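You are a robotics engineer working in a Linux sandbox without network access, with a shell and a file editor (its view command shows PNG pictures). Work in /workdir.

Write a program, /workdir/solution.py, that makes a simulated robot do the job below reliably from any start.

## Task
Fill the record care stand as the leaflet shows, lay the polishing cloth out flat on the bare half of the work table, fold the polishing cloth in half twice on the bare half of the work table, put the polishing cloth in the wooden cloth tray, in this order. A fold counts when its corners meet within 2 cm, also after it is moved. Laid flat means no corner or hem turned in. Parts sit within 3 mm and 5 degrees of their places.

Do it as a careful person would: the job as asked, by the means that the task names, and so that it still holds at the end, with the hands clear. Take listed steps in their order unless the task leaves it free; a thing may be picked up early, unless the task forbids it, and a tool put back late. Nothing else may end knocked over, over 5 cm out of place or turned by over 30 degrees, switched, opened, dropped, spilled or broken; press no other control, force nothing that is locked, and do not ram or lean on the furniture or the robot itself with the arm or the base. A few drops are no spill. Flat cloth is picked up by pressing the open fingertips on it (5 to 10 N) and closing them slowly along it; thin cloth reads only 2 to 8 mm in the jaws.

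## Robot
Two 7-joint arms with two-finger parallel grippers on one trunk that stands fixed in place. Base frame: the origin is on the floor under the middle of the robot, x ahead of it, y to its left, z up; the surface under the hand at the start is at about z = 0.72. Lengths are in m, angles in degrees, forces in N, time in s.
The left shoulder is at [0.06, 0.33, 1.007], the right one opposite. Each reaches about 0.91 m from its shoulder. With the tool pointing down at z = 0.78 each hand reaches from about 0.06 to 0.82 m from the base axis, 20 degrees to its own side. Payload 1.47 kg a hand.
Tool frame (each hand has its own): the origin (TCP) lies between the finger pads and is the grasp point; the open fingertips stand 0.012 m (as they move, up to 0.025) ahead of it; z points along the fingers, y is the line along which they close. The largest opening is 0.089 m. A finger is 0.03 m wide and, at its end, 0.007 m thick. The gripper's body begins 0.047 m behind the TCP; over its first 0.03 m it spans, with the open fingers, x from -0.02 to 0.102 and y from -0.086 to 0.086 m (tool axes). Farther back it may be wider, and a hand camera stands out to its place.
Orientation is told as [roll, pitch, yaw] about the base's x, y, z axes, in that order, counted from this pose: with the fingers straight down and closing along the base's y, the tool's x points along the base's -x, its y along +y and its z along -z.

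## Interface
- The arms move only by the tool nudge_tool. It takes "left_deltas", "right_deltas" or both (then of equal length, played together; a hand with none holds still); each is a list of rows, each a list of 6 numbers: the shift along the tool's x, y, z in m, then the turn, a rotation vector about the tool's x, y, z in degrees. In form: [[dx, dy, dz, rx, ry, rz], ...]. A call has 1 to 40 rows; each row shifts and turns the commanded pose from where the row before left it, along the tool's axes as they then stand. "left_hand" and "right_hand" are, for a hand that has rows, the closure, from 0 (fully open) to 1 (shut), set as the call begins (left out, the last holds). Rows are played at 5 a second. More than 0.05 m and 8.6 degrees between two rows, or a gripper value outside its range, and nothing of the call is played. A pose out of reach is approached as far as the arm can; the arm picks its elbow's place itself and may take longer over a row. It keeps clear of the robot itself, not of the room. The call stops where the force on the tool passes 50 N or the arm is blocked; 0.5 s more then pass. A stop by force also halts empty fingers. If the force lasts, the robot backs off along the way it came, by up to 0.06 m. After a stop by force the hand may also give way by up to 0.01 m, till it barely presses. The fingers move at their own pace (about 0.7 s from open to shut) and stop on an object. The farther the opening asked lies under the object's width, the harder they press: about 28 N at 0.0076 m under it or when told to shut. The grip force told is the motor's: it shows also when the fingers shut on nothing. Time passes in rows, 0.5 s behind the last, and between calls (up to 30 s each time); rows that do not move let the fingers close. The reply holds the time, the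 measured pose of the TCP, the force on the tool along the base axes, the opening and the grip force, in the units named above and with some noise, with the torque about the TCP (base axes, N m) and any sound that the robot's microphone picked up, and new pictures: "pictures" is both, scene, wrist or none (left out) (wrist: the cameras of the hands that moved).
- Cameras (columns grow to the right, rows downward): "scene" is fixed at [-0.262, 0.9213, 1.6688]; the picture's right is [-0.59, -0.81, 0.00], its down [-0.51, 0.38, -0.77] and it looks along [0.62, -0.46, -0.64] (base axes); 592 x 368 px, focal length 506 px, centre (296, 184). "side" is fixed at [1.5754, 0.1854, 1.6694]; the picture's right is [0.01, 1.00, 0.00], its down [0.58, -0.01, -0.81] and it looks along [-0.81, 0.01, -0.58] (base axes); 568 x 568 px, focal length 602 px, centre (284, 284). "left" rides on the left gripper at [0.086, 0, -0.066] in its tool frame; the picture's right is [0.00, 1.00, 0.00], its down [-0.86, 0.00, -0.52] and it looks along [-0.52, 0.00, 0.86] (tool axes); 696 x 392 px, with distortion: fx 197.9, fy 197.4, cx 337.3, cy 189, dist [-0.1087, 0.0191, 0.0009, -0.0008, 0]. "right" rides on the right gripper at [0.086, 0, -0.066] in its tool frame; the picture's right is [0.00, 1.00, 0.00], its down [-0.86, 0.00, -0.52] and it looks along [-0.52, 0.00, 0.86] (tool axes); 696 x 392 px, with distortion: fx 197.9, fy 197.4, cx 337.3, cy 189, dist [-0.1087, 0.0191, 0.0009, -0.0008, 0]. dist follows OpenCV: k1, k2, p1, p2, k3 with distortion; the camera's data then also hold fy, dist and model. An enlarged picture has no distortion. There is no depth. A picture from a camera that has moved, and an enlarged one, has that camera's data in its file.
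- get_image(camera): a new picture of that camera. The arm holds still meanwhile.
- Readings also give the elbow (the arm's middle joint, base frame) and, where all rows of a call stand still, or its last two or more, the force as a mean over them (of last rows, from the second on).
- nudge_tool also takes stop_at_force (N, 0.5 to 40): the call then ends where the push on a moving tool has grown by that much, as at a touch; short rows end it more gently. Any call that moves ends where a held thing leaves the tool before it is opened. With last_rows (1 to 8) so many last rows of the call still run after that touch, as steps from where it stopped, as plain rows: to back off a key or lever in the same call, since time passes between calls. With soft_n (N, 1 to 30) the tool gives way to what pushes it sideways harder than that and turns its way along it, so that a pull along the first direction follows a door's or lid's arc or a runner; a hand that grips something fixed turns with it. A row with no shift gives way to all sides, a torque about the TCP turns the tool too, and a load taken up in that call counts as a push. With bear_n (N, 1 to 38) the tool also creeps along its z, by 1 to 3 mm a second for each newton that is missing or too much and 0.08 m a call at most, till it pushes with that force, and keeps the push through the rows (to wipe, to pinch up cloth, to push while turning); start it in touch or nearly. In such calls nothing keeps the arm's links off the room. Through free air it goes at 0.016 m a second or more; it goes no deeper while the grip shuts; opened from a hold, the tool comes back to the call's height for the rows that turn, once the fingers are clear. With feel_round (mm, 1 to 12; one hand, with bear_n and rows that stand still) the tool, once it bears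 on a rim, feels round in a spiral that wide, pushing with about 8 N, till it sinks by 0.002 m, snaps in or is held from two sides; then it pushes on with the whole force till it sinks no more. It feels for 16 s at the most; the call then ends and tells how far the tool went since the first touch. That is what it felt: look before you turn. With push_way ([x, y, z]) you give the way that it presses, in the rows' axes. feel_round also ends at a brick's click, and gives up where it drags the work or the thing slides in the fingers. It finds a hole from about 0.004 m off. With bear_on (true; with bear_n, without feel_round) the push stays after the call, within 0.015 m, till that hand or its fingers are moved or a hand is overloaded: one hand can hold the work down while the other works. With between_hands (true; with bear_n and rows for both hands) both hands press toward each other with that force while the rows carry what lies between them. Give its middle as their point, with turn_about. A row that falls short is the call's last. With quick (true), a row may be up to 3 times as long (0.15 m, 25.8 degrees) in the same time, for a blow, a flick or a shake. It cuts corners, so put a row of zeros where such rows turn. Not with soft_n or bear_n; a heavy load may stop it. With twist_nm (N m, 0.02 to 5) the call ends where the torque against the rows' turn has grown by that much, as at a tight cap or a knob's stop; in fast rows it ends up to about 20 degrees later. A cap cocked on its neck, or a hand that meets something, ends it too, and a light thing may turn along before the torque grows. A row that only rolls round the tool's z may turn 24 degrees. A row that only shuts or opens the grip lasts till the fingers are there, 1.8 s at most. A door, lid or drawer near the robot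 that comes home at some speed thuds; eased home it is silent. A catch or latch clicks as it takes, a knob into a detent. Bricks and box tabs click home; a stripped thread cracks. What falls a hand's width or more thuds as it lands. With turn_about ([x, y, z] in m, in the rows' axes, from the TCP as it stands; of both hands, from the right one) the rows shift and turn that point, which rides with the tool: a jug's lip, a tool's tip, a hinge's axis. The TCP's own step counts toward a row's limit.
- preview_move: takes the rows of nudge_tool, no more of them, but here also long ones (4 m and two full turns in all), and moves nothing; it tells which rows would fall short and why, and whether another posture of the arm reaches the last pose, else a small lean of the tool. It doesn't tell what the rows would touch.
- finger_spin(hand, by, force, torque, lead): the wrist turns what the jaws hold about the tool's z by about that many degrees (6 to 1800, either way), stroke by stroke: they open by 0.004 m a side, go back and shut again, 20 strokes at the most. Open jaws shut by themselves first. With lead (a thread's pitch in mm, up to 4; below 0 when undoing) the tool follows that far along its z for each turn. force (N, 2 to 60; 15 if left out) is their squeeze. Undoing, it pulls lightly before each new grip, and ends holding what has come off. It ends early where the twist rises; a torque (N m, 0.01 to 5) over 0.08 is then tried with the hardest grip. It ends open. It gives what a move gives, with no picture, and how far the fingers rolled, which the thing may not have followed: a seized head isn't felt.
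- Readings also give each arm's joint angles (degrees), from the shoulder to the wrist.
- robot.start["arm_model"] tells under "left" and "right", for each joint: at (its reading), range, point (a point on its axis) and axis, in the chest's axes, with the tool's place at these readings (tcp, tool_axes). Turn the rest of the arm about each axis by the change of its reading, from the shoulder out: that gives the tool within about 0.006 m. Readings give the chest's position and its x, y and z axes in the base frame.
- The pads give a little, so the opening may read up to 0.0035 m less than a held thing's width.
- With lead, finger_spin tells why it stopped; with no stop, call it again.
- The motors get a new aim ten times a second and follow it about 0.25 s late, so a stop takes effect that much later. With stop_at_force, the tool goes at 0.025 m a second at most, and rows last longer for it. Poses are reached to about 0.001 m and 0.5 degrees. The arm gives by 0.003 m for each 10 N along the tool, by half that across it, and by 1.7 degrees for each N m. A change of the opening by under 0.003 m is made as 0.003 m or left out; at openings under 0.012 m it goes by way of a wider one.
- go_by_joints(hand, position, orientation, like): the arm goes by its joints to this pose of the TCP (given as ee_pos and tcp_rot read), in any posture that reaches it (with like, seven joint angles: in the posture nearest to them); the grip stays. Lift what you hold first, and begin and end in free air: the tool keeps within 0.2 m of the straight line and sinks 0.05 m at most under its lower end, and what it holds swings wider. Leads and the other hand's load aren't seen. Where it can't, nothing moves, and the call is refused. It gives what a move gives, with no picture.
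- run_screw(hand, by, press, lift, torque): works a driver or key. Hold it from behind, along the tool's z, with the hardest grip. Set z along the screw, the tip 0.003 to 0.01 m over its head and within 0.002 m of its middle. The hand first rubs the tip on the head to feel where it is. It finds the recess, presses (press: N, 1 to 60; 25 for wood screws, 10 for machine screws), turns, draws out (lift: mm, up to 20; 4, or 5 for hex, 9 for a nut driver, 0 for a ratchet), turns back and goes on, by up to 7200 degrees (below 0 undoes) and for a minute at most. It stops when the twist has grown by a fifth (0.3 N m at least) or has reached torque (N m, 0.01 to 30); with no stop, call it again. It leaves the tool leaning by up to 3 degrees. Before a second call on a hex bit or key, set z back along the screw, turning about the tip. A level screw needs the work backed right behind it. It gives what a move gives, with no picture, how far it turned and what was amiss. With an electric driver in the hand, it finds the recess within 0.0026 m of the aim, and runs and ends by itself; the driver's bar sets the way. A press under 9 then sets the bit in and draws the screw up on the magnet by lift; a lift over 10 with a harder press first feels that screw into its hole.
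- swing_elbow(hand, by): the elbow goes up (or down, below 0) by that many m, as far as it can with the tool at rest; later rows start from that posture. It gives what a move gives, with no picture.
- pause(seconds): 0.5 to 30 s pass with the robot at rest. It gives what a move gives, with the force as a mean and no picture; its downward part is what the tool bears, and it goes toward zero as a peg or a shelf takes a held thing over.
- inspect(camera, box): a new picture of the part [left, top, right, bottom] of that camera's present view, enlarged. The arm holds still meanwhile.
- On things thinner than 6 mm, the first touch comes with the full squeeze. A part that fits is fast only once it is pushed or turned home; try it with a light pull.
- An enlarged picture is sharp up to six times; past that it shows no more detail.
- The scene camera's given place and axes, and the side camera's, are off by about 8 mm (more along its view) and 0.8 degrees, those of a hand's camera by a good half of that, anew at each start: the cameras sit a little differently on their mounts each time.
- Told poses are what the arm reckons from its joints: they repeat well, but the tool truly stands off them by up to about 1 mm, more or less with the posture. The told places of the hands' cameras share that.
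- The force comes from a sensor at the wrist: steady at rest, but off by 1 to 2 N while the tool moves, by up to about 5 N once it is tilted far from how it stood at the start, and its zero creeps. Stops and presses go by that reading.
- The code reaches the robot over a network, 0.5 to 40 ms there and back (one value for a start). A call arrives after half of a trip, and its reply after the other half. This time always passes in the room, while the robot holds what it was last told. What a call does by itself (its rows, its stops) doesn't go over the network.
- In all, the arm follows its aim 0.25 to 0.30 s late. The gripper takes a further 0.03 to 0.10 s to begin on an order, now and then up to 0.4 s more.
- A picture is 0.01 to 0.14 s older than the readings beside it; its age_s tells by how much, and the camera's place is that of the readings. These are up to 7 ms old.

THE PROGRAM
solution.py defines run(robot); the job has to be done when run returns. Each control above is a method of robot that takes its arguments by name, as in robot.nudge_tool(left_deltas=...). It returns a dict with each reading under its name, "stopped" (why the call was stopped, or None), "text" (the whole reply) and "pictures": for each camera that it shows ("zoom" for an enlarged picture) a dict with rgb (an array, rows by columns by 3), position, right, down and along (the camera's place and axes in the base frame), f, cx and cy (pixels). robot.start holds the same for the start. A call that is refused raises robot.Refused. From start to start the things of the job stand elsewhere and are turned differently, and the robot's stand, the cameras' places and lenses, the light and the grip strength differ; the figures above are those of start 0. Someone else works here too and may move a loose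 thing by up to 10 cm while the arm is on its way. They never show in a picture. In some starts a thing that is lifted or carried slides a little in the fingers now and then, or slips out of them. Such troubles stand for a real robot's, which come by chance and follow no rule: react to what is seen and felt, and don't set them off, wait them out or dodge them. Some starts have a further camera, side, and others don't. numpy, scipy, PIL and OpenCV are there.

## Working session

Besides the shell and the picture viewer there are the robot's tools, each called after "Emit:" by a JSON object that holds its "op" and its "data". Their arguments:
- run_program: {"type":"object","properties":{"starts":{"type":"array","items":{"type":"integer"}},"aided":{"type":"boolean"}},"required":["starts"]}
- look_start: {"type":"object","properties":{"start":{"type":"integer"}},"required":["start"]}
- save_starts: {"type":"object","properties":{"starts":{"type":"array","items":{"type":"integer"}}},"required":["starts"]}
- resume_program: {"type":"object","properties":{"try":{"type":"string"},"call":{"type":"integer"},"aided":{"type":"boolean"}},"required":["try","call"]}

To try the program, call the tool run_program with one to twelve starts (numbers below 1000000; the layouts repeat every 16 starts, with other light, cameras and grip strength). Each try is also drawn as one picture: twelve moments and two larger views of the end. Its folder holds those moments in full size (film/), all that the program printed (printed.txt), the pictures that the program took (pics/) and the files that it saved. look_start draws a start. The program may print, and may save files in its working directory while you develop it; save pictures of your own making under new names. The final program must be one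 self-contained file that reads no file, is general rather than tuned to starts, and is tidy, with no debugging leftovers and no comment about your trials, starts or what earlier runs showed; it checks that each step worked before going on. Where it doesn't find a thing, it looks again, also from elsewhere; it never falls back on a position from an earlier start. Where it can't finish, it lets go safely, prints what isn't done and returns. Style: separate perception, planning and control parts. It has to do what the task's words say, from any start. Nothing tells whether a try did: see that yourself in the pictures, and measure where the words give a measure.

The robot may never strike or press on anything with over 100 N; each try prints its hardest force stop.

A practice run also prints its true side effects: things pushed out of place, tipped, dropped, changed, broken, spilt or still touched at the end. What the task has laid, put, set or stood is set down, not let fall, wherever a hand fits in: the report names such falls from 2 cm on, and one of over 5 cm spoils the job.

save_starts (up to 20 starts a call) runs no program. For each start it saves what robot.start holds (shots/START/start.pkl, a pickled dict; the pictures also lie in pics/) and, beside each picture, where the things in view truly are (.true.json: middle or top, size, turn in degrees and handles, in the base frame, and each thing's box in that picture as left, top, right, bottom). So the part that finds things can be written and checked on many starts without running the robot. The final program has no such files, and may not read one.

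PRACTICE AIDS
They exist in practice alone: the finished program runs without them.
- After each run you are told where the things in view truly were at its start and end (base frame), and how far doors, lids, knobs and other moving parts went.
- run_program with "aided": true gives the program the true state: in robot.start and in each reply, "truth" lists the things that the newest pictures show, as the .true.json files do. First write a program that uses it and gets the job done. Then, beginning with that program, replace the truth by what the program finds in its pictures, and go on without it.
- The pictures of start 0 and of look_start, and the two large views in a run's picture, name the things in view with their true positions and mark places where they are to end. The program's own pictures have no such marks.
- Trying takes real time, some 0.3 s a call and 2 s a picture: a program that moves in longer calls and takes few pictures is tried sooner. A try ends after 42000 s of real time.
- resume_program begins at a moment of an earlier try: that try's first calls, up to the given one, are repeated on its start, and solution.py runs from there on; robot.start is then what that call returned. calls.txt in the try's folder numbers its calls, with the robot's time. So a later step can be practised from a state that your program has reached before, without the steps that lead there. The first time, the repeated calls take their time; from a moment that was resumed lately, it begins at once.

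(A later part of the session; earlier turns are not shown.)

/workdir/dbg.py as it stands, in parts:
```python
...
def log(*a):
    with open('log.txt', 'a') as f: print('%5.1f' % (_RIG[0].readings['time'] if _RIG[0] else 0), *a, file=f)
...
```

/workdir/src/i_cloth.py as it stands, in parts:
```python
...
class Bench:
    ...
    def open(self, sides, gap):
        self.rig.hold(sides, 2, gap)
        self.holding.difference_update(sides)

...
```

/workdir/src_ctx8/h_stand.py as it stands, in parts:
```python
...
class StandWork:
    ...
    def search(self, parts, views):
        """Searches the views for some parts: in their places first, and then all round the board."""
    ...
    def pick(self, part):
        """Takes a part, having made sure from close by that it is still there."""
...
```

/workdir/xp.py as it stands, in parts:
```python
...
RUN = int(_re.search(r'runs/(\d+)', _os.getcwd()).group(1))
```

Emit:
{"op": "run_program", "data": {"starts": [19,29,30,33,32,18,27,25], "aided": true}}

```text
start 19: the program ran to its end; ended at 1139 s after 604 calls; force stops 0; side effects: none; picture: runs/082_start19/film.png
truly, at the start (base frame, m): record wash bottle middle [0.63, 0.565, 0.8], turned -90.0 degrees; stylus fluid vial middle [0.55, 0.385, 0.78], turned -90.0 degrees; record weight middle [0.625, 0.48, 0.766], turned -90.0 degrees; single adaptor middle [0.548, 0.446, 0.754], turned -90.0 degrees; velvet record brush middle [0.547, 0.546, 0.763], turned -86.0 degrees; bubble level middle [0.62, 0.395, 0.757], turned -90.0 degrees; polishing cloth middle [0.654, 0.184, 0.742], its own corners [[0.674, 0.163, 0.721], [0.736, 0.118, 0.725], [0.65, 0.224, 0.721], [0.549, 0.206, 0.721]], 21% lying open; bare half of the work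 table top [0.75, 0.41, 0.72], turned -90.0 degrees; tray top [0.617, -0.22, 0.725], turned -90.0 degrees; cream care board middle [0.665, 0.48, 0.734], turned -90.0 degrees; record care stand middle [0.75, 0.48, 0.76], turned -90.0 degrees; wooden cloth tray middle [0.617, -0.22, 0.731], turned -90.0 degrees
truly, at the end (base frame, m): record wash bottle middle [0.778, 0.559, 0.808], turned -91.0 degrees; stylus fluid vial middle [0.778, 0.508, 0.788], turned -90.0 degrees; record weight middle [0.772, 0.408, 0.774], turned -90.0 degrees; single adaptor middle [0.722, 0.456, 0.762], turned -90.0 degrees; velvet record brush middle [0.719, 0.537, 0.771], turned -90.0 degrees; bubble level middle [0.718, 0.399, 0.765], turned -90.0 degrees; polishing cloth middle [0.767, 0.185, 0.732], its own corners [[0.733, 0.282, 0.724], [0.759, 0.013, 0.721], [0.709, 0.243, 0.742], [0.672, 0.303, 0.739]], 26% lying open; bare half of the work table top [0.75, 0.41, 0.72], turned -90.0 degrees; tray top [0.617, -0.22, 0.725], turned -90.0 degrees; leaflet middle [0.95, 0.368, 0.853], turned -90.0 degrees; record care stand middle [0.75, 0.48, 0.76], turned -90.0 degrees; cream care board middle [0.665, 0.48, 0.734], turned -90.0 degrees; badge die slide middle [1.009, -0.09, 0.742], slid to 0.0 (shut 0.0, open 0.1); badge press plunger middle [1.02, -0.09, 0.857], slid to -0.0 (shut 0.0, open 0.031); wooden cloth tray middle [0.617, -0.22, 0.731], turned -90.0 degrees; pin badge middle [0.848, -0.26, 0.727], turned -97.0 degrees
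truly, parts that move: badge die slide slides from 0 (shut) to 100 (open) mm: 0 at the start, 0 to 0 on the way, 0 at the end; badge press plunger slides from 0 (shut) to 31 (open) mm: -0 at the start, -0 to -0 on the way, -0 at the end
  File "solution.py", line 1970, in finish
    raise Unfinished(trouble)
<run_path>.Unfinished: stopped in row 4 (right hand): the held thing left the tool; the commanded pose is now the measured one

start 29: the program ran to its end; ended at 1018 s after 542 calls; force stops 0; side effects: none; picture: runs/082_start29/film.png
truly, at the start (base frame, m): record wash bottle middle [0.48, 0.465, 0.8], turned -90.0 degrees; stylus fluid vial middle [0.4, 0.285, 0.78], turned -90.0 degrees; record weight middle [0.475, 0.38, 0.766], turned -90.0 degrees; single adaptor middle [0.398, 0.346, 0.754], turned -90.0 degrees; velvet record brush middle [0.397, 0.446, 0.763], turned -86.0 degrees; bubble level middle [0.47, 0.295, 0.757], turned -90.0 degrees; polishing cloth middle [0.504, 0.084, 0.742], its own corners [[0.524, 0.063, 0.721], [0.586, 0.018, 0.725], [0.5, 0.124, 0.721], [0.398, 0.106, 0.721]], 21% lying open; bare half of the work table top [0.6, 0.31, 0.72], turned -90.0 degrees; tray top [0.458, -0.29, 0.725], turned -88.0 degrees; cream care board middle [0.515, 0.38, 0.734], turned -90.0 degrees; record care stand middle [0.6, 0.38, 0.76], turned -90.0 degrees
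truly, at the end (base frame, m): record wash bottle middle [0.627, 0.46, 0.808], turned -90.0 degrees; stylus fluid vial middle [0.628, 0.407, 0.788], turned -97.0 degrees; record weight middle [0.623, 0.308, 0.774], turned -93.0 degrees; single adaptor middle [0.572, 0.356, 0.762], turned -90.0 degrees; velvet record brush middle [0.569, 0.436, 0.771], turned -89.0 degrees; bubble level middle [0.568, 0.3, 0.765], turned -90.0 degrees; polishing cloth middle [0.5, 0.043, 0.721], its own corners [[0.349, -0.121, 0.721], [0.384, 0.165, 0.721], [0.65, 0.199, 0.721], [0.662, -0.102, 0.726]], 98% lying open; bare half of the work table top [0.6, 0.31, 0.72], turned -90.0 degrees; tray top [0.458, -0.29, 0.725], turned -88.0 degrees; leaflet middle [0.802, 0.227, 0.853], turned -94.0 degrees; cream care board middle [0.515, 0.38, 0.734], turned -90.0 degrees; record care stand middle [0.6, 0.38, 0.76], turned -90.0 degrees; wooden cloth tray middle [0.458, -0.29, 0.731], turned -88.0 degrees; badge die slide middle [0.859, -0.19, 0.742], slid to 0.0 (shut 0.0, open 0.1); pin badge middle [0.698, -0.36, 0.727], turned -97.0 degrees; badge press plunger middle [0.87, -0.19, 0.857], slid to -0.0 (shut 0.0, open 0.031)
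truly, parts that move: badge die slide slides from 0 (shut) to 100 (open) mm: 0 at the start, 0 to 0 on the way, 0 at the end; badge press plunger slides from 0 (shut) to 31 (open) mm: -0 at the start, -0 to -0 on the way, -0 at the end
Work(rig, bench).finish()
    ~~~~~~~~~~~~~~~~~~~~~~~~~~~~^^
  File "solution.py", line 1970, in finish
    raise Unfinished(trouble)
<run_path>.Unfinished: the cloth doesn't come to lie as it should

start 30: the program ran to its end; ended at 1006 s after 534 calls; force stops 0; side effects: none; picture: runs/082_start30/film.png
truly, at the start (base frame, m): record wash bottle middle [0.48, 0.615, 0.8], turned -90.0 degrees; stylus fluid vial middle [0.4, 0.435, 0.78], turned -90.0 degrees; record weight middle [0.475, 0.53, 0.766], turned -90.0 degrees; single adaptor middle [0.398, 0.496, 0.754], turned -90.0 degrees; velvet record brush middle [0.397, 0.596, 0.763], turned -86.0 degrees; bubble level middle [0.47, 0.445, 0.757], turned -90.0 degrees; polishing cloth middle [0.504, 0.235, 0.742], its own corners [[0.524, 0.213, 0.721], [0.586, 0.168, 0.725], [0.5, 0.274, 0.721], [0.398, 0.256, 0.721]], 21% lying open; bare half of the work table top [0.6, 0.46, 0.72], turned -90.0 degrees; tray top [0.468, -0.133, 0.725], turned -97.0 degrees; cream care board middle [0.515, 0.53, 0.734], turned -90.0 degrees; record care stand middle [0.6, 0.53, 0.76], turned -90.0 degrees; wooden cloth tray middle [0.468, -0.133, 0.731], turned -97.0 degrees; leaflet middle [0.807, 0.34, 0.853], turned -95.0 degrees; badge press plunger middle [0.87, -0.04, 0.857], slid to -0.0 (shut 0.0, open 0.031)
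truly, at the end (base frame, m): record wash bottle middle [0.628, 0.61, 0.808], turned -90.0 degrees; stylus fluid vial middle [0.628, 0.558, 0.788], turned -90.0 degrees; record weight middle [0.622, 0.458, 0.774], turned -90.0 degrees; single adaptor middle [0.573, 0.506, 0.762], turned -91.0 degrees; velvet record brush middle [0.569, 0.586, 0.771], turned -90.0 degrees; bubble level middle [0.568, 0.449, 0.765], turned -90.0 degrees; polishing cloth middle [0.365, 0.203, 0.72], its own corners [[0.441, 0.04, 0.721], [0.442, 0.353, 0.723], [0.395, 0.36, 0.721], [0.429, 0.056, 0.721]], 48% lying open; bare half of the work table top [0.6, 0.46, 0.72], turned -90.0 degrees; tray top [0.468, -0.133, 0.725], turned -97.0 degrees; cream care board middle [0.515, 0.53, 0.734], turned -90.0 degrees; leaflet middle [0.807, 0.34, 0.853], turned -95.0 degrees; record care stand middle [0.6, 0.53, 0.76], turned -90.0 degrees; wooden cloth tray middle [0.468, -0.133, 0.731], turned -97.0 degrees; badge die slide middle [0.859, -0.04, 0.742], slid to 0.0 (shut 0.0, open 0.1); pin badge middle [0.698, -0.209, 0.727], turned -97.0 degrees; badge press plunger middle [0.87, -0.04, 0.857], slid to -0.0 (shut 0.0, open 0.031)
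truly, parts that move: badge press plunger slides from 0 (shut) to 31 (open) mm: -0 at the start, -0 to -0 on the way, -0 at the end; badge die slide slides from 0 (shut) to 100 (open) mm: 0 at the start, 0 to 0 on the way, 0 at the end
Work(rig, bench).finish()
    ~~~~~~~~~~~~~~~~~~~~~~~~~~~~^^
  File "solution.py", line 1970, in finish
    raise Unfinished(trouble)
<run_path>.Unfinished: the cloth doesn't come to lie as it should

start 33: the program ran to its end; ended at 1038 s after 572 calls; force stops 0; side effects: none; picture: runs/082_start33/film.png
truly, at the start (base frame, m): record wash bottle middle [0.63, 0.465, 0.8], turned -90.0 degrees; stylus fluid vial middle [0.55, 0.285, 0.78], turned -90.0 degrees; record weight middle [0.625, 0.38, 0.766], turned -90.0 degrees; single adaptor middle [0.548, 0.346, 0.754], turned -90.0 degrees; velvet record brush middle [0.547, 0.446, 0.763], turned -86.0 degrees; bubble level middle [0.62, 0.295, 0.757], turned -90.0 degrees; polishing cloth middle [0.654, 0.085, 0.742], its own corners [[0.674, 0.063, 0.721], [0.736, 0.018, 0.725], [0.65, 0.124, 0.721], [0.548, 0.106, 0.721]], 21% lying open; bare half of the work table top [0.75, 0.31, 0.72], turned -90.0 degrees; tray top [0.616, -0.298, 0.725], turned -94.0 degrees; cream care board middle [0.665, 0.38, 0.734], turned -90.0 degrees; wooden cloth tray middle [0.616, -0.298, 0.731], turned -94.0 degrees; record care stand middle [0.75, 0.38, 0.76], turned -90.0 degrees
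truly, at the end (base frame, m): record wash bottle middle [0.777, 0.46, 0.808], turned -90.0 degrees; stylus fluid vial middle [0.779, 0.407, 0.788], turned -90.0 degrees; record weight middle [0.773, 0.308, 0.774], turned -91.0 degrees; single adaptor middle [0.721, 0.356, 0.762], turned -85.0 degrees; velvet record brush middle [0.719, 0.436, 0.771], turned -89.0 degrees; bubble level middle [0.719, 0.299, 0.765], turned -90.0 degrees; polishing cloth middle [0.549, -0.01, 0.714], its own corners [[0.726, -0.115, 0.724], [0.599, 0.157, 0.732], [0.475, 0.087, 0.62], [0.634, -0.075, 0.721]], 63% lying open; bare half of the work table top [0.75, 0.31, 0.72], turned -90.0 degrees; tray top [0.616, -0.298, 0.725], turned -94.0 degrees; cream care board middle [0.665, 0.38, 0.734], turned -90.0 degrees; record care stand middle [0.75, 0.38, 0.76], turned -90.0 degrees; wooden cloth tray middle [0.616, -0.298, 0.731], turned -94.0 degrees; leaflet middle [0.99, 0.259, 0.853], turned -82.0 degrees; badge die slide middle [1.009, -0.19, 0.742], slid to 0.0 (shut 0.0, open 0.1); pin badge middle [0.848, -0.359, 0.727], turned -97.0 degrees; badge press plunger middle [1.02, -0.19, 0.857], slid to -0.0 (shut 0.0, open 0.031)
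truly, parts that move: badge die slide slides from 0 (shut) to 100 (open) mm: 0 at the start, 0 to 0 on the way, 0 at the end; badge press plunger slides from 0 (shut) to 31 (open) mm: -0 at the start, -0 to -0 on the way, -0 at the end
Work(rig, bench).finish()
    ~~~~~~~~~~~~~~~~~~~~~~~~~~~~^^
  File "solution.py", line 1970, in finish
    raise Unfinished(trouble)
<run_path>.Unfinished: the cloth doesn't come to lie as it should

start 32: the program ran to its end; ended at 1059 s after 553 calls; force stops 0; side effects: none; picture: runs/082_start32/film.png
truly, at the start (base frame, m): record wash bottle middle [0.53, 0.615, 0.8], turned -90.0 degrees; stylus fluid vial middle [0.45, 0.435, 0.78], turned -90.0 degrees; record weight middle [0.525, 0.53, 0.766], turned -90.0 degrees; single adaptor middle [0.448, 0.496, 0.754], turned -90.0 degrees; velvet record brush middle [0.447, 0.596, 0.763], turned -86.0 degrees; bubble level middle [0.52, 0.445, 0.757], turned -90.0 degrees; polishing cloth middle [0.554, 0.234, 0.742], its own corners [[0.574, 0.213, 0.721], [0.636, 0.168, 0.725], [0.55, 0.274, 0.721], [0.449, 0.256, 0.721]], 21% lying open; bare half of the work table top [0.65, 0.46, 0.72], turned -90.0 degrees; tray top [0.518, -0.177, 0.725], turned -98.0 degrees; cream care board middle [0.565, 0.53, 0.734], turned -90.0 degrees; record care stand middle [0.65, 0.53, 0.76], turned -90.0 degrees; wooden cloth tray middle [0.518, -0.177, 0.731], turned -98.0 degrees
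truly, at the end (base frame, m): record wash bottle middle [0.678, 0.61, 0.808], turned -90.0 degrees; stylus fluid vial middle [0.678, 0.558, 0.788], turned -90.0 degrees; record weight middle [0.672, 0.458, 0.774], turned -90.0 degrees; single adaptor middle [0.622, 0.507, 0.762], turned -91.0 degrees; velvet record brush middle [0.619, 0.587, 0.771], turned -91.0 degrees; bubble level middle [0.619, 0.449, 0.765], turned -90.0 degrees; polishing cloth middle [0.591, 0.215, 0.727], its own corners [[0.661, 0.03, 0.731], [0.43, 0.136, 0.721], [0.533, 0.267, 0.721], [0.619, 0.307, 0.737]], 58% lying open; bare half of the work table top [0.65, 0.46, 0.72], turned -90.0 degrees; tray top [0.518, -0.177, 0.725], turned -98.0 degrees; leaflet middle [0.871, 0.395, 0.853], turned -77.0 degrees; record care stand middle [0.65, 0.53, 0.76], turned -90.0 degrees; cream care board middle [0.565, 0.53, 0.734], turned -90.0 degrees; badge die slide middle [0.909, -0.04, 0.742], slid to 0.0 (shut 0.0, open 0.1); badge press plunger middle [0.92, -0.04, 0.857], slid to -0.0 (shut 0.0, open 0.031); pin badge middle [0.748, -0.21, 0.727], turned -97.0 degrees; wooden cloth tray middle [0.518, -0.177, 0.731], turned -98.0 degrees
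truly, parts that move: badge die slide slides from 0 (shut) to 100 (open) mm: 0 at the start, 0 to 0 on the way, 0 at the end; badge press plunger slides from 0 (shut) to 31 (open) mm: -0 at the start, -0 to -0 on the way, -0 at the end

    ClothWork(rig, bench).finish()
    ~~~~~~~~~~~~~~~~~~~~~~~~~~~~^^
  File "solution.py", line 1970, in finish
    raise Unfinished(trouble)
<run_path>.Unfinished: the fingers have shut on nothing

start 18: the program ran to its end; ended at 992 s after 545 calls; force stops 0; side effects: none; picture: runs/082_start18/film.png
truly, at the start (base frame, m): record wash bottle middle [0.58, 0.515, 0.8], turned -90.0 degrees; stylus fluid vial middle [0.5, 0.335, 0.78], turned -90.0 degrees; record weight middle [0.575, 0.43, 0.766], turned -90.0 degrees; single adaptor middle [0.498, 0.396, 0.754], turned -90.0 degrees; velvet record brush middle [0.497, 0.496, 0.763], turned -86.0 degrees; bubble level middle [0.57, 0.345, 0.757], turned -90.0 degrees; polishing cloth middle [0.604, 0.134, 0.742], its own corners [[0.624, 0.113, 0.721], [0.686, 0.068, 0.725], [0.6, 0.174, 0.721], [0.499, 0.156, 0.721]], 21% lying open; bare half of the work table top [0.7, 0.36, 0.72], turned -90.0 degrees; tray top [0.553, -0.254, 0.725], turned -89.0 degrees; wooden cloth tray middle [0.553, -0.254, 0.731], turned -89.0 degrees; cream care board middle [0.615, 0.43, 0.734], turned -90.0 degrees
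truly, at the end (base frame, m): record wash bottle middle [0.728, 0.509, 0.808], turned -90.0 degrees; stylus fluid vial middle [0.728, 0.457, 0.788], turned -90.0 degrees; record weight middle [0.723, 0.357, 0.774], turned -90.0 degrees; single adaptor middle [0.672, 0.406, 0.762], turned -90.0 degrees; velvet record brush middle [0.669, 0.486, 0.771], turned -90.0 degrees; bubble level middle [0.669, 0.349, 0.765], turned -90.0 degrees; polishing cloth middle [0.575, 0.083, 0.721], its own corners [[0.479, -0.065, 0.722], [0.485, 0.245, 0.721], [0.736, 0.233, 0.721], [0.717, -0.076, 0.722]], 90% lying open; bare half of the work table top [0.7, 0.36, 0.72], turned -90.0 degrees; tray top [0.553, -0.254, 0.725], turned -89.0 degrees; cream care board middle [0.615, 0.43, 0.734], turned -90.0 degrees; record care stand middle [0.7, 0.43, 0.76], turned -90.0 degrees; wooden cloth tray middle [0.553, -0.254, 0.731], turned -89.0 degrees; leaflet middle [0.927, 0.299, 0.853], turned -101.0 degrees; pin badge middle [0.798, -0.31, 0.727], turned -97.0 degrees; badge die slide middle [0.959, -0.14, 0.742], slid to 0.0 (shut 0.0, open 0.1); badge press plunger middle [0.97, -0.14, 0.857], slid to -0.0 (shut 0.0, open 0.031)
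truly, parts that move: badge die slide slides from 0 (shut) to 100 (open) mm: 0 at the start, 0 to 0 on the way, 0 at the end; badge press plunger slides from 0 (shut) to 31 (open) mm: -0 at the start, -0 to -0 on the way, -0 at the end
Work(rig, bench).finish()
    ~~~~~~~~~~~~~~~~~~~~~~~~~~~~^^
  File "solution.py", line 1970, in finish
    raise Unfinished(trouble)
<run_path>.Unfinished: the cloth doesn't come to lie as it should

start 27: the program ran to its end; ended at 1297 s after 651 calls; force stops 0; side effects: none; picture: runs/082_start27/film.png
truly, at the start (base frame, m): record wash bottle middle [0.63, 0.515, 0.8], turned -90.0 degrees; stylus fluid vial middle [0.55, 0.335, 0.78], turned -90.0 degrees; record weight middle [0.625, 0.43, 0.766], turned -90.0 degrees; single adaptor middle [0.548, 0.396, 0.754], turned -90.0 degrees; velvet record brush middle [0.547, 0.496, 0.763], turned -86.0 degrees; bubble level middle [0.62, 0.345, 0.757], turned -90.0 degrees; polishing cloth middle [0.654, 0.134, 0.742], its own corners [[0.674, 0.113, 0.721], [0.736, 0.068, 0.725], [0.65, 0.174, 0.721], [0.549, 0.156, 0.721]], 21% lying open; bare half of the work table top [0.75, 0.36, 0.72], turned -90.0 degrees; tray top [0.605, -0.218, 0.725], turned -92.0 degrees; cream care board middle [0.665, 0.43, 0.734], turned -90.0 degrees; record care stand middle [0.75, 0.43, 0.76], turned -90.0 degrees
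truly, at the end (base frame, m): record wash bottle middle [0.778, 0.508, 0.808], turned -88.0 degrees; stylus fluid vial middle [0.776, 0.455, 0.788], turned -89.0 degrees; record weight middle [0.771, 0.356, 0.774], turned -90.0 degrees; single adaptor middle [0.722, 0.404, 0.762], turned -91.0 degrees; velvet record brush middle [0.719, 0.484, 0.771], turned -89.0 degrees; bubble level middle [0.718, 0.347, 0.765], turned -90.0 degrees; polishing cloth middle [0.637, 0.109, 0.722], its own corners [[0.485, -0.042, 0.721], [0.483, 0.238, 0.721], [0.793, 0.198, 0.721], [0.76, -0.003, 0.741]], 87% lying open; bare half of the work table top [0.75, 0.36, 0.72], turned -90.0 degrees; tray top [0.605, -0.218, 0.725], turned -92.0 degrees; leaflet middle [0.939, 0.29, 0.853], turned -92.0 degrees; cream care board middle [0.665, 0.43, 0.734], turned -90.0 degrees; record care stand middle [0.749, 0.428, 0.76], turned -90.0 degrees; wooden cloth tray middle [0.605, -0.218, 0.731], turned -92.0 degrees; badge die slide middle [1.009, -0.14, 0.742], slid to 0.0 (shut 0.0, open 0.1); pin badge middle [0.848, -0.31, 0.727], turned -97.0 degrees; badge press plunger middle [1.02, -0.14, 0.857], slid to -0.0 (shut 0.0, open 0.031)
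truly, parts that move: badge die slide slides from 0 (shut) to 100 (open) mm: 0 at the start, 0 to 0 on the way, 0 at the end; badge press plunger slides from 0 (shut) to 31 (open) mm: -0 at the start, -0 to -0 on the way, -0 at the end

    ClothWork(rig, bench).finish()
    ~~~~~~~~~~~~~~~~~~~~~~~~~~~~^^
  File "solution.py", line 1970, in finish
    raise Unfinished(trouble)
<run_path>.Unfinished: the fingers have shut on nothing

start 25: the program ran to its end; ended at 1178 s after 627 calls; force stops 0; side effects: none; picture: runs/082_start25/film.png
truly, at the start (base frame, m): record wash bottle middle [0.53, 0.465, 0.8], turned -90.0 degrees; stylus fluid vial middle [0.45, 0.285, 0.78], turned -90.0 degrees; record weight middle [0.525, 0.38, 0.766], turned -90.0 degrees; single adaptor middle [0.448, 0.346, 0.754], turned -90.0 degrees; velvet record brush middle [0.447, 0.446, 0.763], turned -86.0 degrees; bubble level middle [0.52, 0.295, 0.757], turned -90.0 degrees; polishing cloth middle [0.554, 0.085, 0.742], its own corners [[0.574, 0.063, 0.721], [0.636, 0.018, 0.725], [0.55, 0.124, 0.721], [0.448, 0.106, 0.721]], 21% lying open; bare half of the work table top [0.65, 0.31, 0.72], turned -90.0 degrees; tray top [0.507, -0.275, 0.725], turned -88.0 degrees; cream care board middle [0.565, 0.38, 0.734], turned -90.0 degrees; record care stand middle [0.65, 0.38, 0.76], turned -90.0 degrees; wooden cloth tray middle [0.507, -0.275, 0.731], turned -88.0 degrees
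truly, at the end (base frame, m): record wash bottle middle [0.677, 0.461, 0.808], turned -90.0 degrees; stylus fluid vial middle [0.678, 0.408, 0.788], turned -90.0 degrees; record weight middle [0.672, 0.308, 0.774], turned -91.0 degrees; single adaptor middle [0.623, 0.356, 0.762], turned -91.0 degrees; velvet record brush middle [0.619, 0.436, 0.771], turned -90.0 degrees; bubble level middle [0.619, 0.299, 0.765], turned -89.0 degrees; polishing cloth middle [0.604, 0.096, 0.726], its own corners [[0.527, 0.291, 0.721], [0.654, 0.167, 0.738], [0.685, -0.096, 0.721], [0.445, 0.032, 0.725]], 65% lying open; bare half of the work table top [0.65, 0.31, 0.72], turned -90.0 degrees; tray top [0.507, -0.275, 0.725], turned -88.0 degrees; leaflet middle [0.866, 0.215, 0.853], turned -89.0 degrees; record care stand middle [0.65, 0.38, 0.76], turned -90.0 degrees; cream care board middle [0.565, 0.38, 0.734], turned -90.0 degrees; wooden cloth tray middle [0.507, -0.275, 0.731], turned -88.0 degrees; badge die slide middle [0.909, -0.19, 0.742], slid to 0.0 (shut 0.0, open 0.1); badge press plunger middle [0.92, -0.19, 0.857], slid to -0.0 (shut 0.0, open 0.031); pin badge middle [0.748, -0.359, 0.727], turned -97.0 degrees
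truly, parts that move: badge die slide slides from 0 (shut) to 100 (open) mm: 0 at the start, 0 to 0 on the way, 0 at the end; badge press plunger slides from 0 (shut) to 31 (open) mm: -0 at the start, -0 to -0 on the way, -0 at the end

    ClothWork(rig, bench).finish()
    ~~~~~~~~~~~~~~~~~~~~~~~~~~~~^^
  File "solution.py", line 1970, in finish
    raise Unfinished(trouble)
<run_path>.Unfinished: the fingers have shut on nothing
```

```bash
cd /workdir; cat > sq.py <<'E'
import sys,glob,re
# sq.py RUN -> one line per run: sequence of steps with true open fraction
for d in sorted(glob.glob('runs/'+sys.argv[1]+'*')):
    L=open(d+'/log.txt').read().split('\n'); out=[]; on=False; n=0; seen=False
    for l in L:
        m=re.search(r' #(\d+)',l)
        if m: n=int(m.group(1))
        if 'SEEN' in l: on=True; seen=True; f=re.search(r'SEEN (f\d)',l).group(1)
        if not on: continue
        if 'TRUE' in l and seen:
            seen=False; o=float(re.search(r'open ([\d.]+)',l).group(1)); out.append('[%d:%d%s]'%(n,round(o*100),'' if f=='f0' else ' '+f+' m'+re.search(r'MEET (\d+)',l).group(1)))
        m=re.search(r' > (\w+)',l)
        if m: out.append({'draw_out':'out','spread_from_held':'spr','lay_by_near_hem':'NEAR','lay_by_far_hem':'FAR','comb_near_hem':'comb','press_corner':'prs','pull_in':'pull','fold_first':'F1','fold_second':'F2'}.get(m.group(1),m.group(1)))
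        if 'SETBACK' in l: out.append('!'+('nothing' if 'nothing' in l else 'slip' if 'left the tool' in l else 'short' if 'short' in l else l.split(None,4)[-1][:28]))
        if 'done real' in l: out.append(l.split('done')[1])
    print(d[5:],' '.join(out))
E
python sq.py 082
```

```text
082_start18 [115:21] out spr [147:74] NEAR [178:100] prs [187:100] NEAR [216:98] NEAR [247:98] comb [264:100] prs [274:100] NEAR [304:98] NEAR [334:90] NEAR [364:88] NEAR [395:88] NEAR [424:89] NEAR [455:85] NEAR [487:89] NEAR [518:90] NEAR  real 8515
082_start19 [98:21] out !nothing [120:23] out spr [155:57] out spr [193:66] out spr [226:40] out spr [259:28] out spr !nothing [292:36] out !nothing [313:35] out !nothing [335:32] out spr [370:43] out !slip [390:44] out spr [427:49] out spr [463:36] out spr [498:55] out spr [535:53] out spr [570:52] out spr  real 9665
082_start25 [95:21] out spr [131:46] out spr [163:39] out spr [198:26] out spr [235:26] out spr [271:57] out !nothing [292:57] out !nothing [312:57] out spr [348:50] out spr [384:58] out spr [419:26] out spr [455:44] out spr [490:59] out spr [525:59] out spr [559:59] out spr [593:71] out spr  real 10807
082_start27 [111:21] out spr [147:47] out spr [180:71] out spr [211:59] out spr [245:61] out spr [280:59] out spr [316:49] out spr [351:49] out spr [388:48] out spr [425:54] out spr [458:47] out spr [491:49] out spr !nothing [523:31] out spr !nothing [555:31] out spr [588:43] out spr [625:81] NEAR  real 11351
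082_start29 [109:21] out spr [140:48] out spr [175:37] pull [184:41] out spr [219:42] out spr [255:42] out spr [292:62] NEAR [323:95] NEAR [351:90] NEAR [383:91] NEAR [413:85] NEAR [444:74] NEAR [473:75] pull [482:93] FAR [498:80] NEAR [528:98] comb  real 8371
082_start30 [100:21] out spr [136:39] out spr [172:35] pull [181:38] out spr [215:73] NEAR [244:87] NEAR [274:78] NEAR [304:82] pull [313:87] NEAR [344:80] NEAR [375:81] NEAR [406:78] NEAR [435:79] NEAR [465:74] NEAR [495:54] pull [505:68] NEAR  real 8224
082_start32 [97:21] out !slip [117:22] out spr [153:47] out spr [190:52] out spr [224:63] out spr [256:47] out spr [293:71] FAR [308:86] pull [317:91] out spr !nothing [349:39] out spr [383:38] out !nothing [403:38] pull [412:42] out spr [449:24] out spr [485:44] out spr [520:63] out spr  real 8940
082_start33 [104:21] out spr [139:54] out spr [178:68] NEAR [207:82] NEAR [239:73] NEAR [271:52] pull [281:66] NEAR [313:49] out spr [348:95] comb [364:96] prs prs prs [387:97] NEAR [417:89] NEAR [448:88] NEAR [480:89] NEAR [512:86] NEAR [544:74] NEAR  real 8832
```

```bash
cd /workdir && grep "SEEN\|TRUE" runs/082_start18/log.txt | sed -e 's/  */ /g; s/\. / /g; s/\.\]/]/g; s/\[ /[/g; s/, /,/g' | cut -c1-200 | sed -n '3,22p'; python - <<'E'
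import glob,cv2,numpy as np
fs=sorted(glob.glob('runs/082_start18/s*_state.png'))[1:11]
ims=[cv2.imread(f)[:,40:420] for f in fs]
for f,i in zip(fs,ims): cv2.putText(i,f.split('/')[-1],(3,12),0,.45,(255,255,255),1)
cv2.imwrite('v/a.png',np.vstack([np.hstack(ims[:5]),np.hstack(ims[5:])]))
E
```

```text
236.3 TRUE [[161,-188,1],[130,15,1],[144,-24,24],[129,-290,43]] open 0.37 top 58 sides [115 205 47 267] MEET 308
268.7 SEEN f0 area 0.76 [240.1 17 ] -7.1 sides [-3 -2 64 -3] [2 43 90 76] corners [1 64 96 5] faults [3.4 79 95.5 4.7] hems [1,1]
268.7 TRUE [[65,-119,1],[107,192,1],[248,154,9],[268,-118,2]] open 0.74 top 27 sides [203 314 146 273] MEET 349
325.1 SEEN f0 area 1.00 [189.4 1.8] 0.2 sides [-2 -4 -2 -3] [2 5 5 2] corners [1 11 2 4] faults [3.4 10.8 4.3 4.1] hems [1,1]
325.1 TRUE [[33,-157,1],[33,158,1],[346,161,1],[342,-135,8]] open 1.0 top 18 sides [310 315 313 296] MEET 446
340.3 SEEN f0 area 1.00 [189.6 1.6] 0.1 sides [-2 -3 -2 -3] [2 5 4 2] corners [1 8 3 3] faults [3.2 8.5 4.1 3.7] hems [1,1]
340.3 TRUE [[33,-157,1],[33,158,1],[346,161,1],[344,-143,5]] open 1.0 top 11 sides [311 315 313 304] MEET 446
394.3 SEEN f0 area 1.01 [185.2 1.4] -1.1 sides [-2 -4 -3 -3] [1 5 4 -0] corners [2 8 2 4] faults [3.2 8.2 1.9 3.7] hems [1,1]
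394.3 TRUE [[26,-153,1],[32,161,1],[346,158,1],[339,-146,6]] open 0.98 top 11 sides [313 314 314 304] MEET 446
450.6 SEEN f0 area 0.99 [189.8 4.5] 0.1 sides [-2 -8 -3 -3] [18 4 4 1] corners [19 8 2 4] faults [19.9 7.7 3.3 4.3] hems [1,1]
450.6 TRUE [[54,-151,1],[34,160,1],[347,163,1],[344,-141,6]] open 0.98 top 16 sides [290 312 313 304] MEET 432
482.1 SEEN f0 area 1.01 [177.3 -0.3] -0.2 sides [-3 -5 -4 -2] [1 5 3 1] corners [1 8 2 4] faults [3.5 8.3 2.8 3.8] hems [1,1]
482.1 TRUE [[21,-157,1],[22,157,1],[336,158,1],[333,-146,6]] open 1.0 top 11 sides [312 314 314 304] MEET 445
498.2 SEEN f0 area 1.01 [177.7 -0.3] -0.1 sides [-3 -4 -4 -2] [-0 4 3 1] corners [1 9 1 4] faults [3 8.9 2.9 3.5] hems [1,1]
498.2 TRUE [[21,-157,1],[22,157,1],[336,158,1],[334,-146,3]] open 1.0 top 10 sides [313 314 314 304] MEET 445
553.5 SEEN f0 area 0.98 [190.9 2.2] 0.3 sides [-2 -8 -2 -3] [19 3 4 0] corners [17 8 2 4] faults [20.8 8.4 2.9 5.8] hems [1,1]
553.5 TRUE [[63,-154,1],[33,157,1],[348,161,1],[347,-144,3]] open 0.98 top 17 sides [284 312 315 305] MEET 435
609.1 SEEN f0 area 0.91 [213.8 -4.6] -3.7 sides [-2 -4 30 -3] [2 16 34 14] corners [-0 33 33 2] faults [3.4 35.7 35.3 3.6] hems [1,1]
609.1 TRUE [[77,-153,1],[99,159,1],[349,145,1],[328,-159,3]] open 0.9 top 10 sides [251 313 250 305] MEET 403
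664.2 SEEN f0 area 0.89 [151.6 0.1] -3.4 sides [32 -8 -3 -3] [46 27 2 14] corners [47 4 1 35] faults [48.2 4.4 2.9 36 ] hems [1,1]
```

View /workdir/v/a.png

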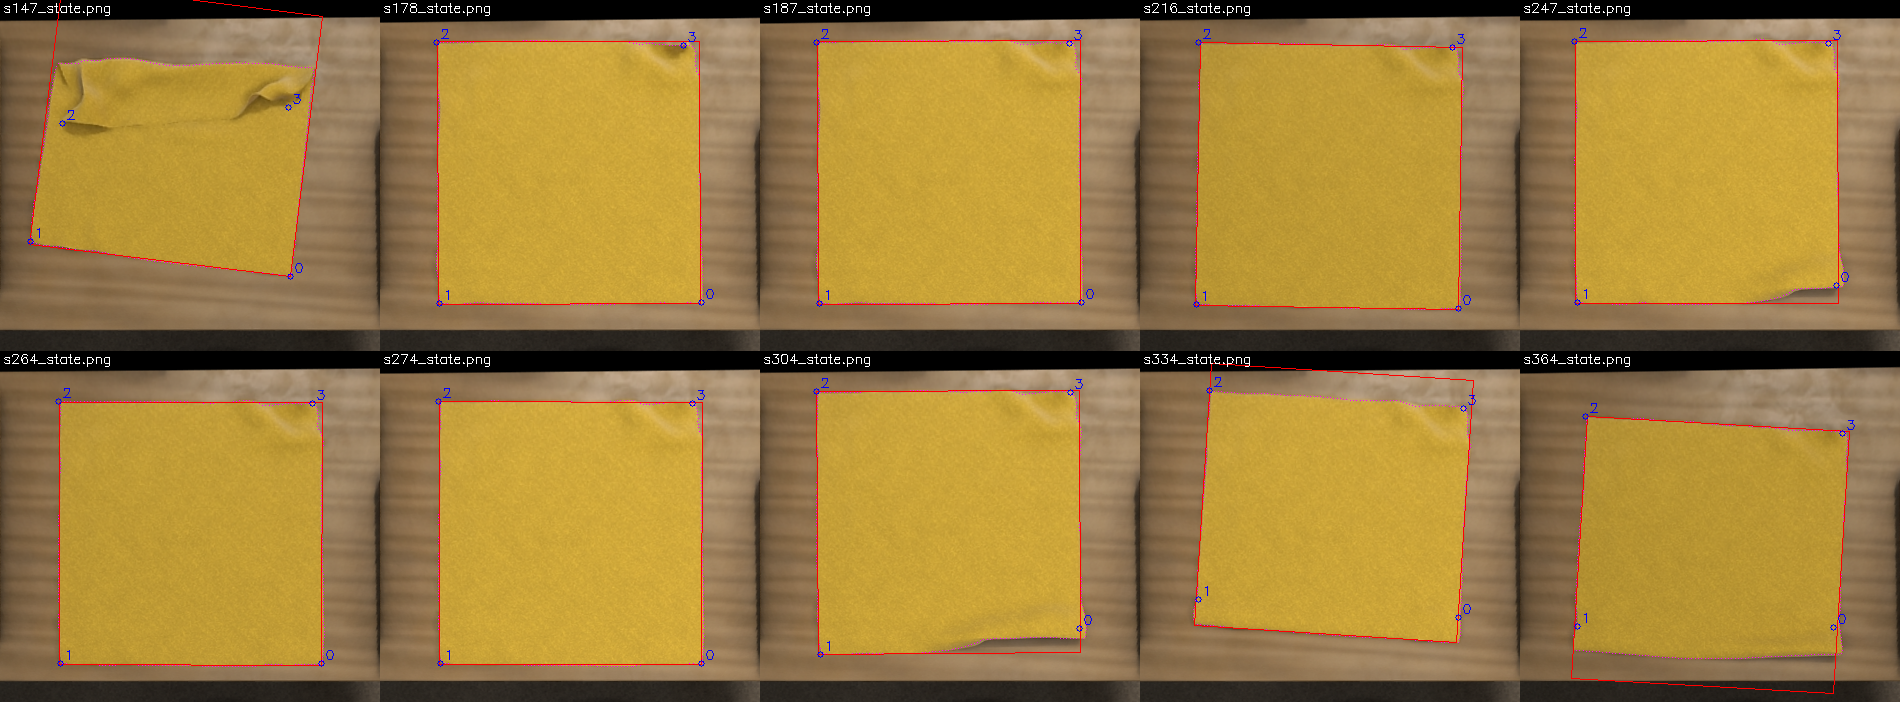

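```bash
cd /workdir && python - <<'E'
import glob,cv2,numpy as np
rows=[]
for s in (18,19,25,27,29,30,32,33):
    fs=sorted(glob.glob(f'runs/082_start{s}/s*_state.png')+glob.glob(f'runs/082_start{s}/s*_kite.png'))
    k=[i for i,f in enumerate(fs) if 'kite' in f][0]
    ims=[]
    for f in fs[k-1:k+6]:
        i=cv2.resize(cv2.imread(f),None,fx=.56,fy=.56,interpolation=cv2.INTER_AREA); cv2.putText(i,str(s)+f.split('/')[-1][:-4],(3,12),0,.4,(255,255,255),1); ims.append(i)
    rows.append(np.hstack(ims))
cv2.imwrite('v/a.png',np.vstack(rows))
E
```

```text
(no output)
```

View /workdir/v/a.png

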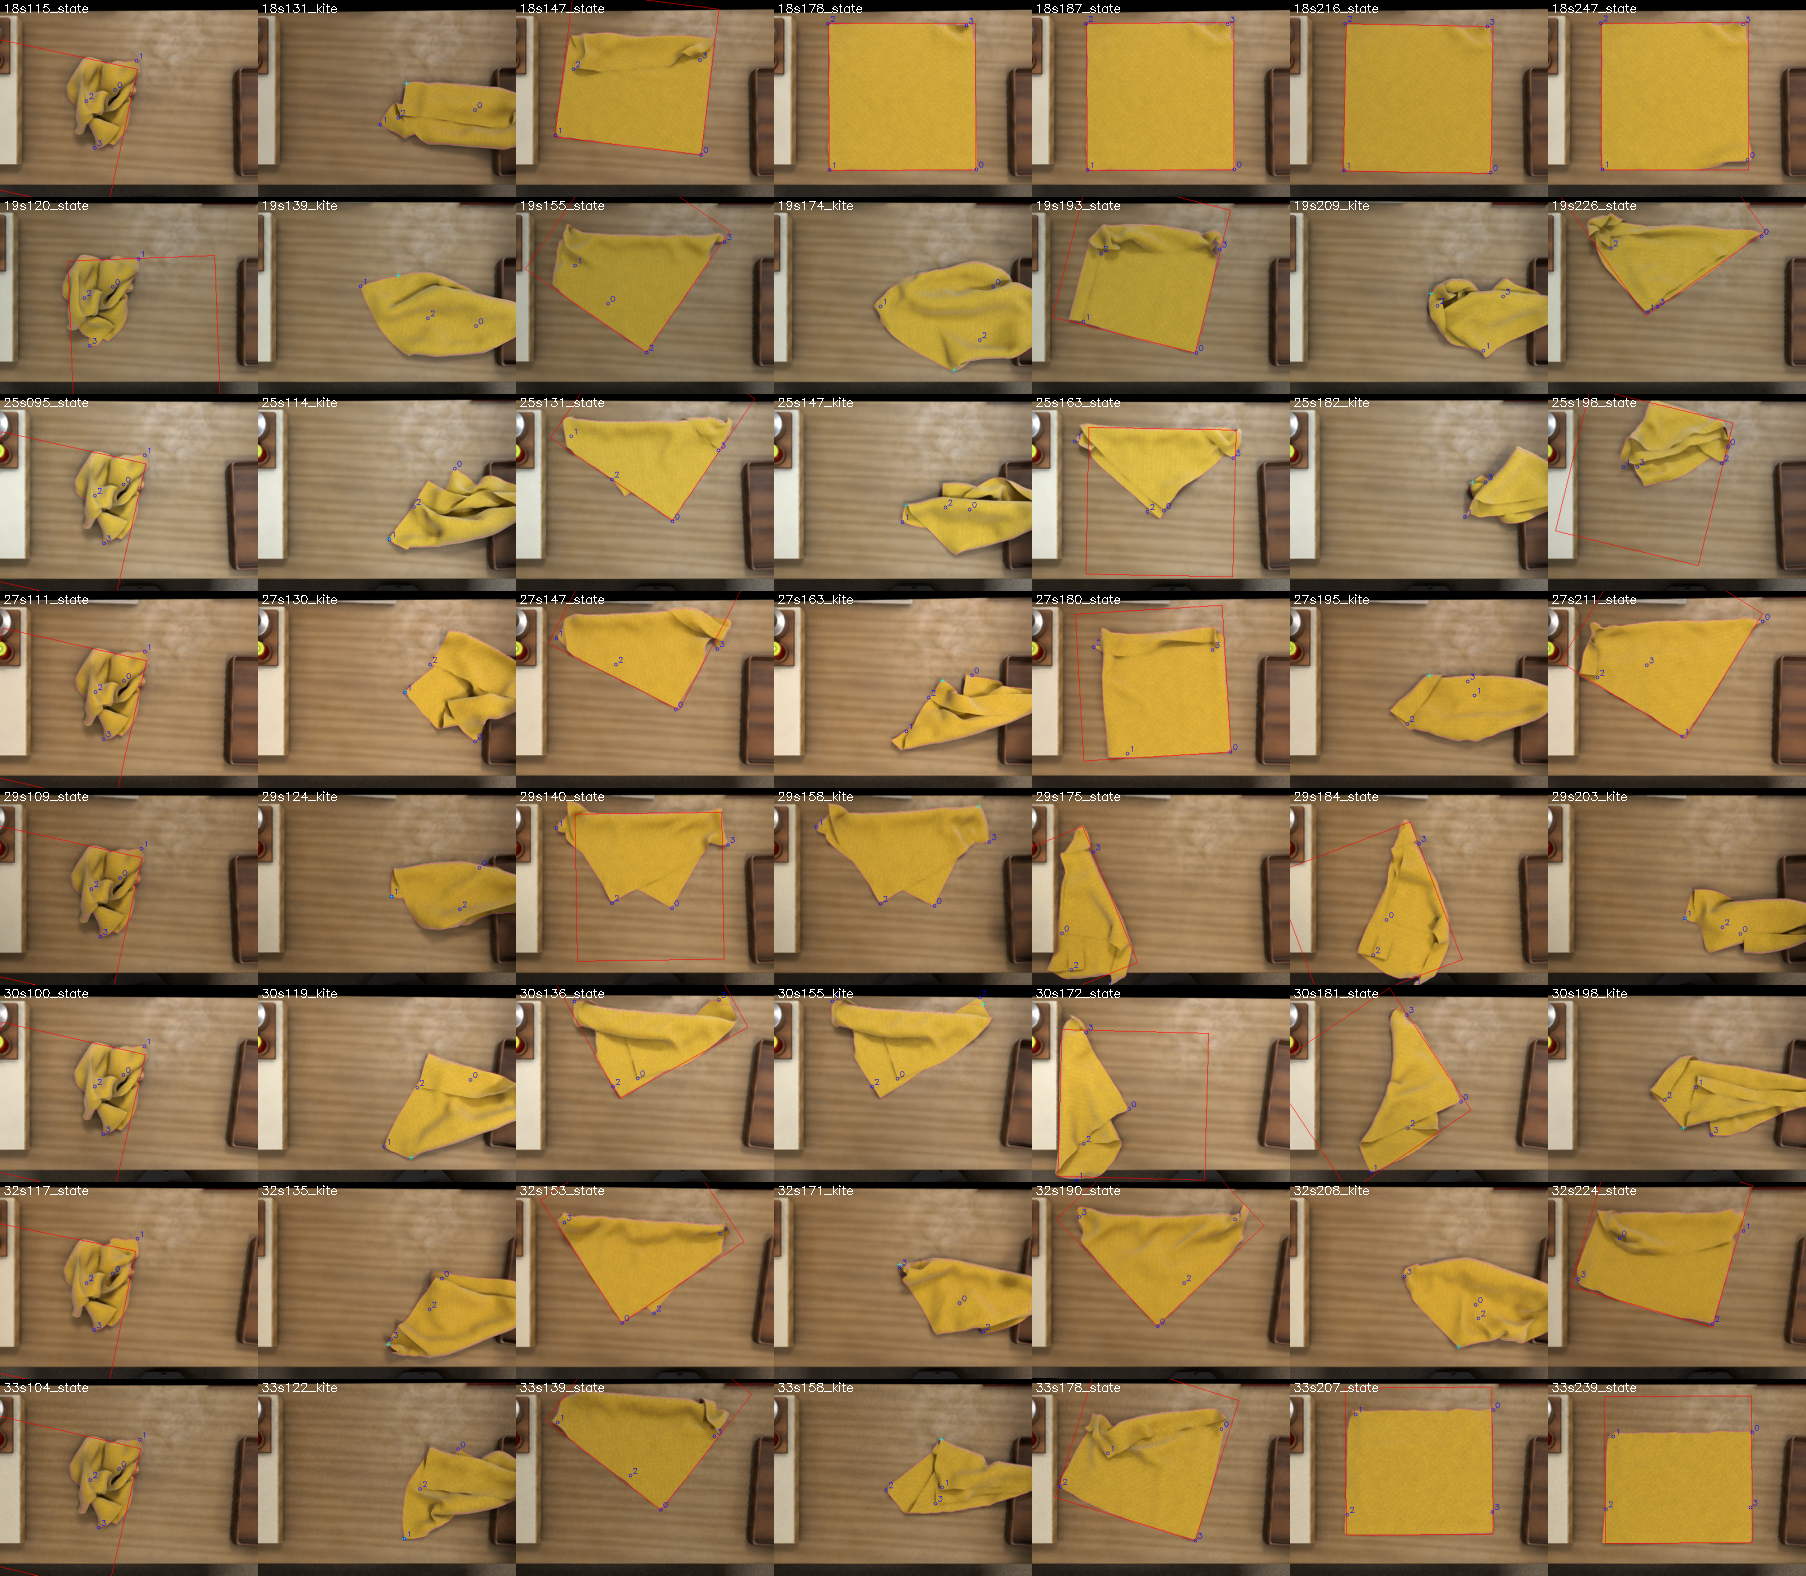

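```bash
cd /workdir && cat > pick.py <<'E'
import glob,cv2,numpy as np,sys
# pick.py RUN scale cols start:call ... -> v/a.png
run,k,cols=sys.argv[1],float(sys.argv[2]),int(sys.argv[3]); ims=[]
for a in sys.argv[4:]:
    s,cs=a.split(':')
    for c in cs.split(','):
        for f in sorted(glob.glob(f'runs/{run}_start{s}/s{c}_*.png')):
            i=cv2.imread(f); i=cv2.resize(i,(int(461*k),int(351*k)),interpolation=cv2.INTER_AREA); cv2.putText(i,s+f.split('/')[-1][:-4],(3,12),0,.4,(255,255,255),1); ims.append(i)
ims+=[0*ims[0]]*(-len(ims)%cols)
cv2.imwrite('v/a.png',np.vstack([np.hstack(ims[i:i+cols]) for i in range(0,len(ims),cols)]))
E
python pick.py 082 0.56 7 29:292,323,351,383,473,482,498,528 30:215,244,274,304,313,344 33:313,348,364,387,417 32:293,308,317,520 27:625 25:593 19:498,535,570; grep -h -A1 "SETBACK.*nothing" runs/082_start{19,25,27,32}/log.txt | head -0; for s in 19 25 27 32; do grep -B7 "SETBACK.*nothing" runs/082_start$s/log.txt | grep "#" | sed -n '1p;6,7p' | cut -c1-170; done
```

```text
187.7 #108 nudge 2 {'bear_n': 10} r [566.4 190.1 747.6] [  0.4 -10.2 -25.3] gap 30.0 g0 F[-0.5 -0.4  3.2] 
193.5 #113 nudge 3 {'right_hand': 0.75, 'bear_n': 10} r [568.9 191.8 747.3] [  1.2 -10.1 -25.2] gap 19.7 g0 F[-1.  -0.3  9.7] 
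194.7 #114 nudge 3 {'right_hand': 1.0, 'bear_n': 10} r [569.7 192.8 747.1] [  1.5 -10.1 -25.5] gap 0.5 g2 F[0.3 0.8 9.3] 
514.2 #280 nudge 6  r [483.6  71.4 751.4] [-0.1 -0.1  5. ] gap 30.4 g0 F[ 0.  -0.9  0.2] 
519.8 #285 nudge 3 {'right_hand': 0.75, 'bear_n': 10} r [484.7  75.1 746. ] [-0.3 -0.2  5.2] gap 21.6 g1 F[-1.4  0.4 10. ] 
521.0 #286 nudge 3 {'right_hand': 1.0, 'bear_n': 10} r [485.7  73.4 745.3] [ 0.  -0.3  4.9] gap 0.0 g18 F[0.8 0.3 8.1] 
1026.9 #511 nudge 1  l [652.3  61.5 773.8] [  0.2   0.  -10.6] gap 40.0 g0 F[0.3 0.3 0.2] 
1033.5 #516 nudge 3 {'left_hand': 0.73, 'bear_n': 10} l [654.2  60.1 747.4] [  0.2  -0.5 -10.6] gap 22.1 g2 F[-0.4  0.2 10.7] 
1035.2 #517 nudge 3 {'left_hand': 1.0, 'bear_n': 10} l [654.1  60.4 746.8] [  0.1  -0.5 -10.5] gap 0.0 g22 F[0.3 0.1 8.6] 
645.6 #337 nudge 2 {'bear_n': 10} l [555.3 106.5 746.7] [-0.5 -0.5 -4.2] gap 40.8 g2 F[-0.9 -1.   7.5] 
651.4 #342 nudge 3 {'left_hand': 0.73, 'bear_n': 10} l [557.  105.6 747.9] [-2.5 -0.8 -4.4] gap 21.9 g2 F[ 0.1 -1.1  9.4] 
652.5 #343 nudge 3 {'left_hand': 1.0, 'bear_n': 10} l [556.9 105.8 747.4] [-2.8 -0.8 -4.4] gap 0.9 g27 F[ 0.5 -1.5  9.4] 
```

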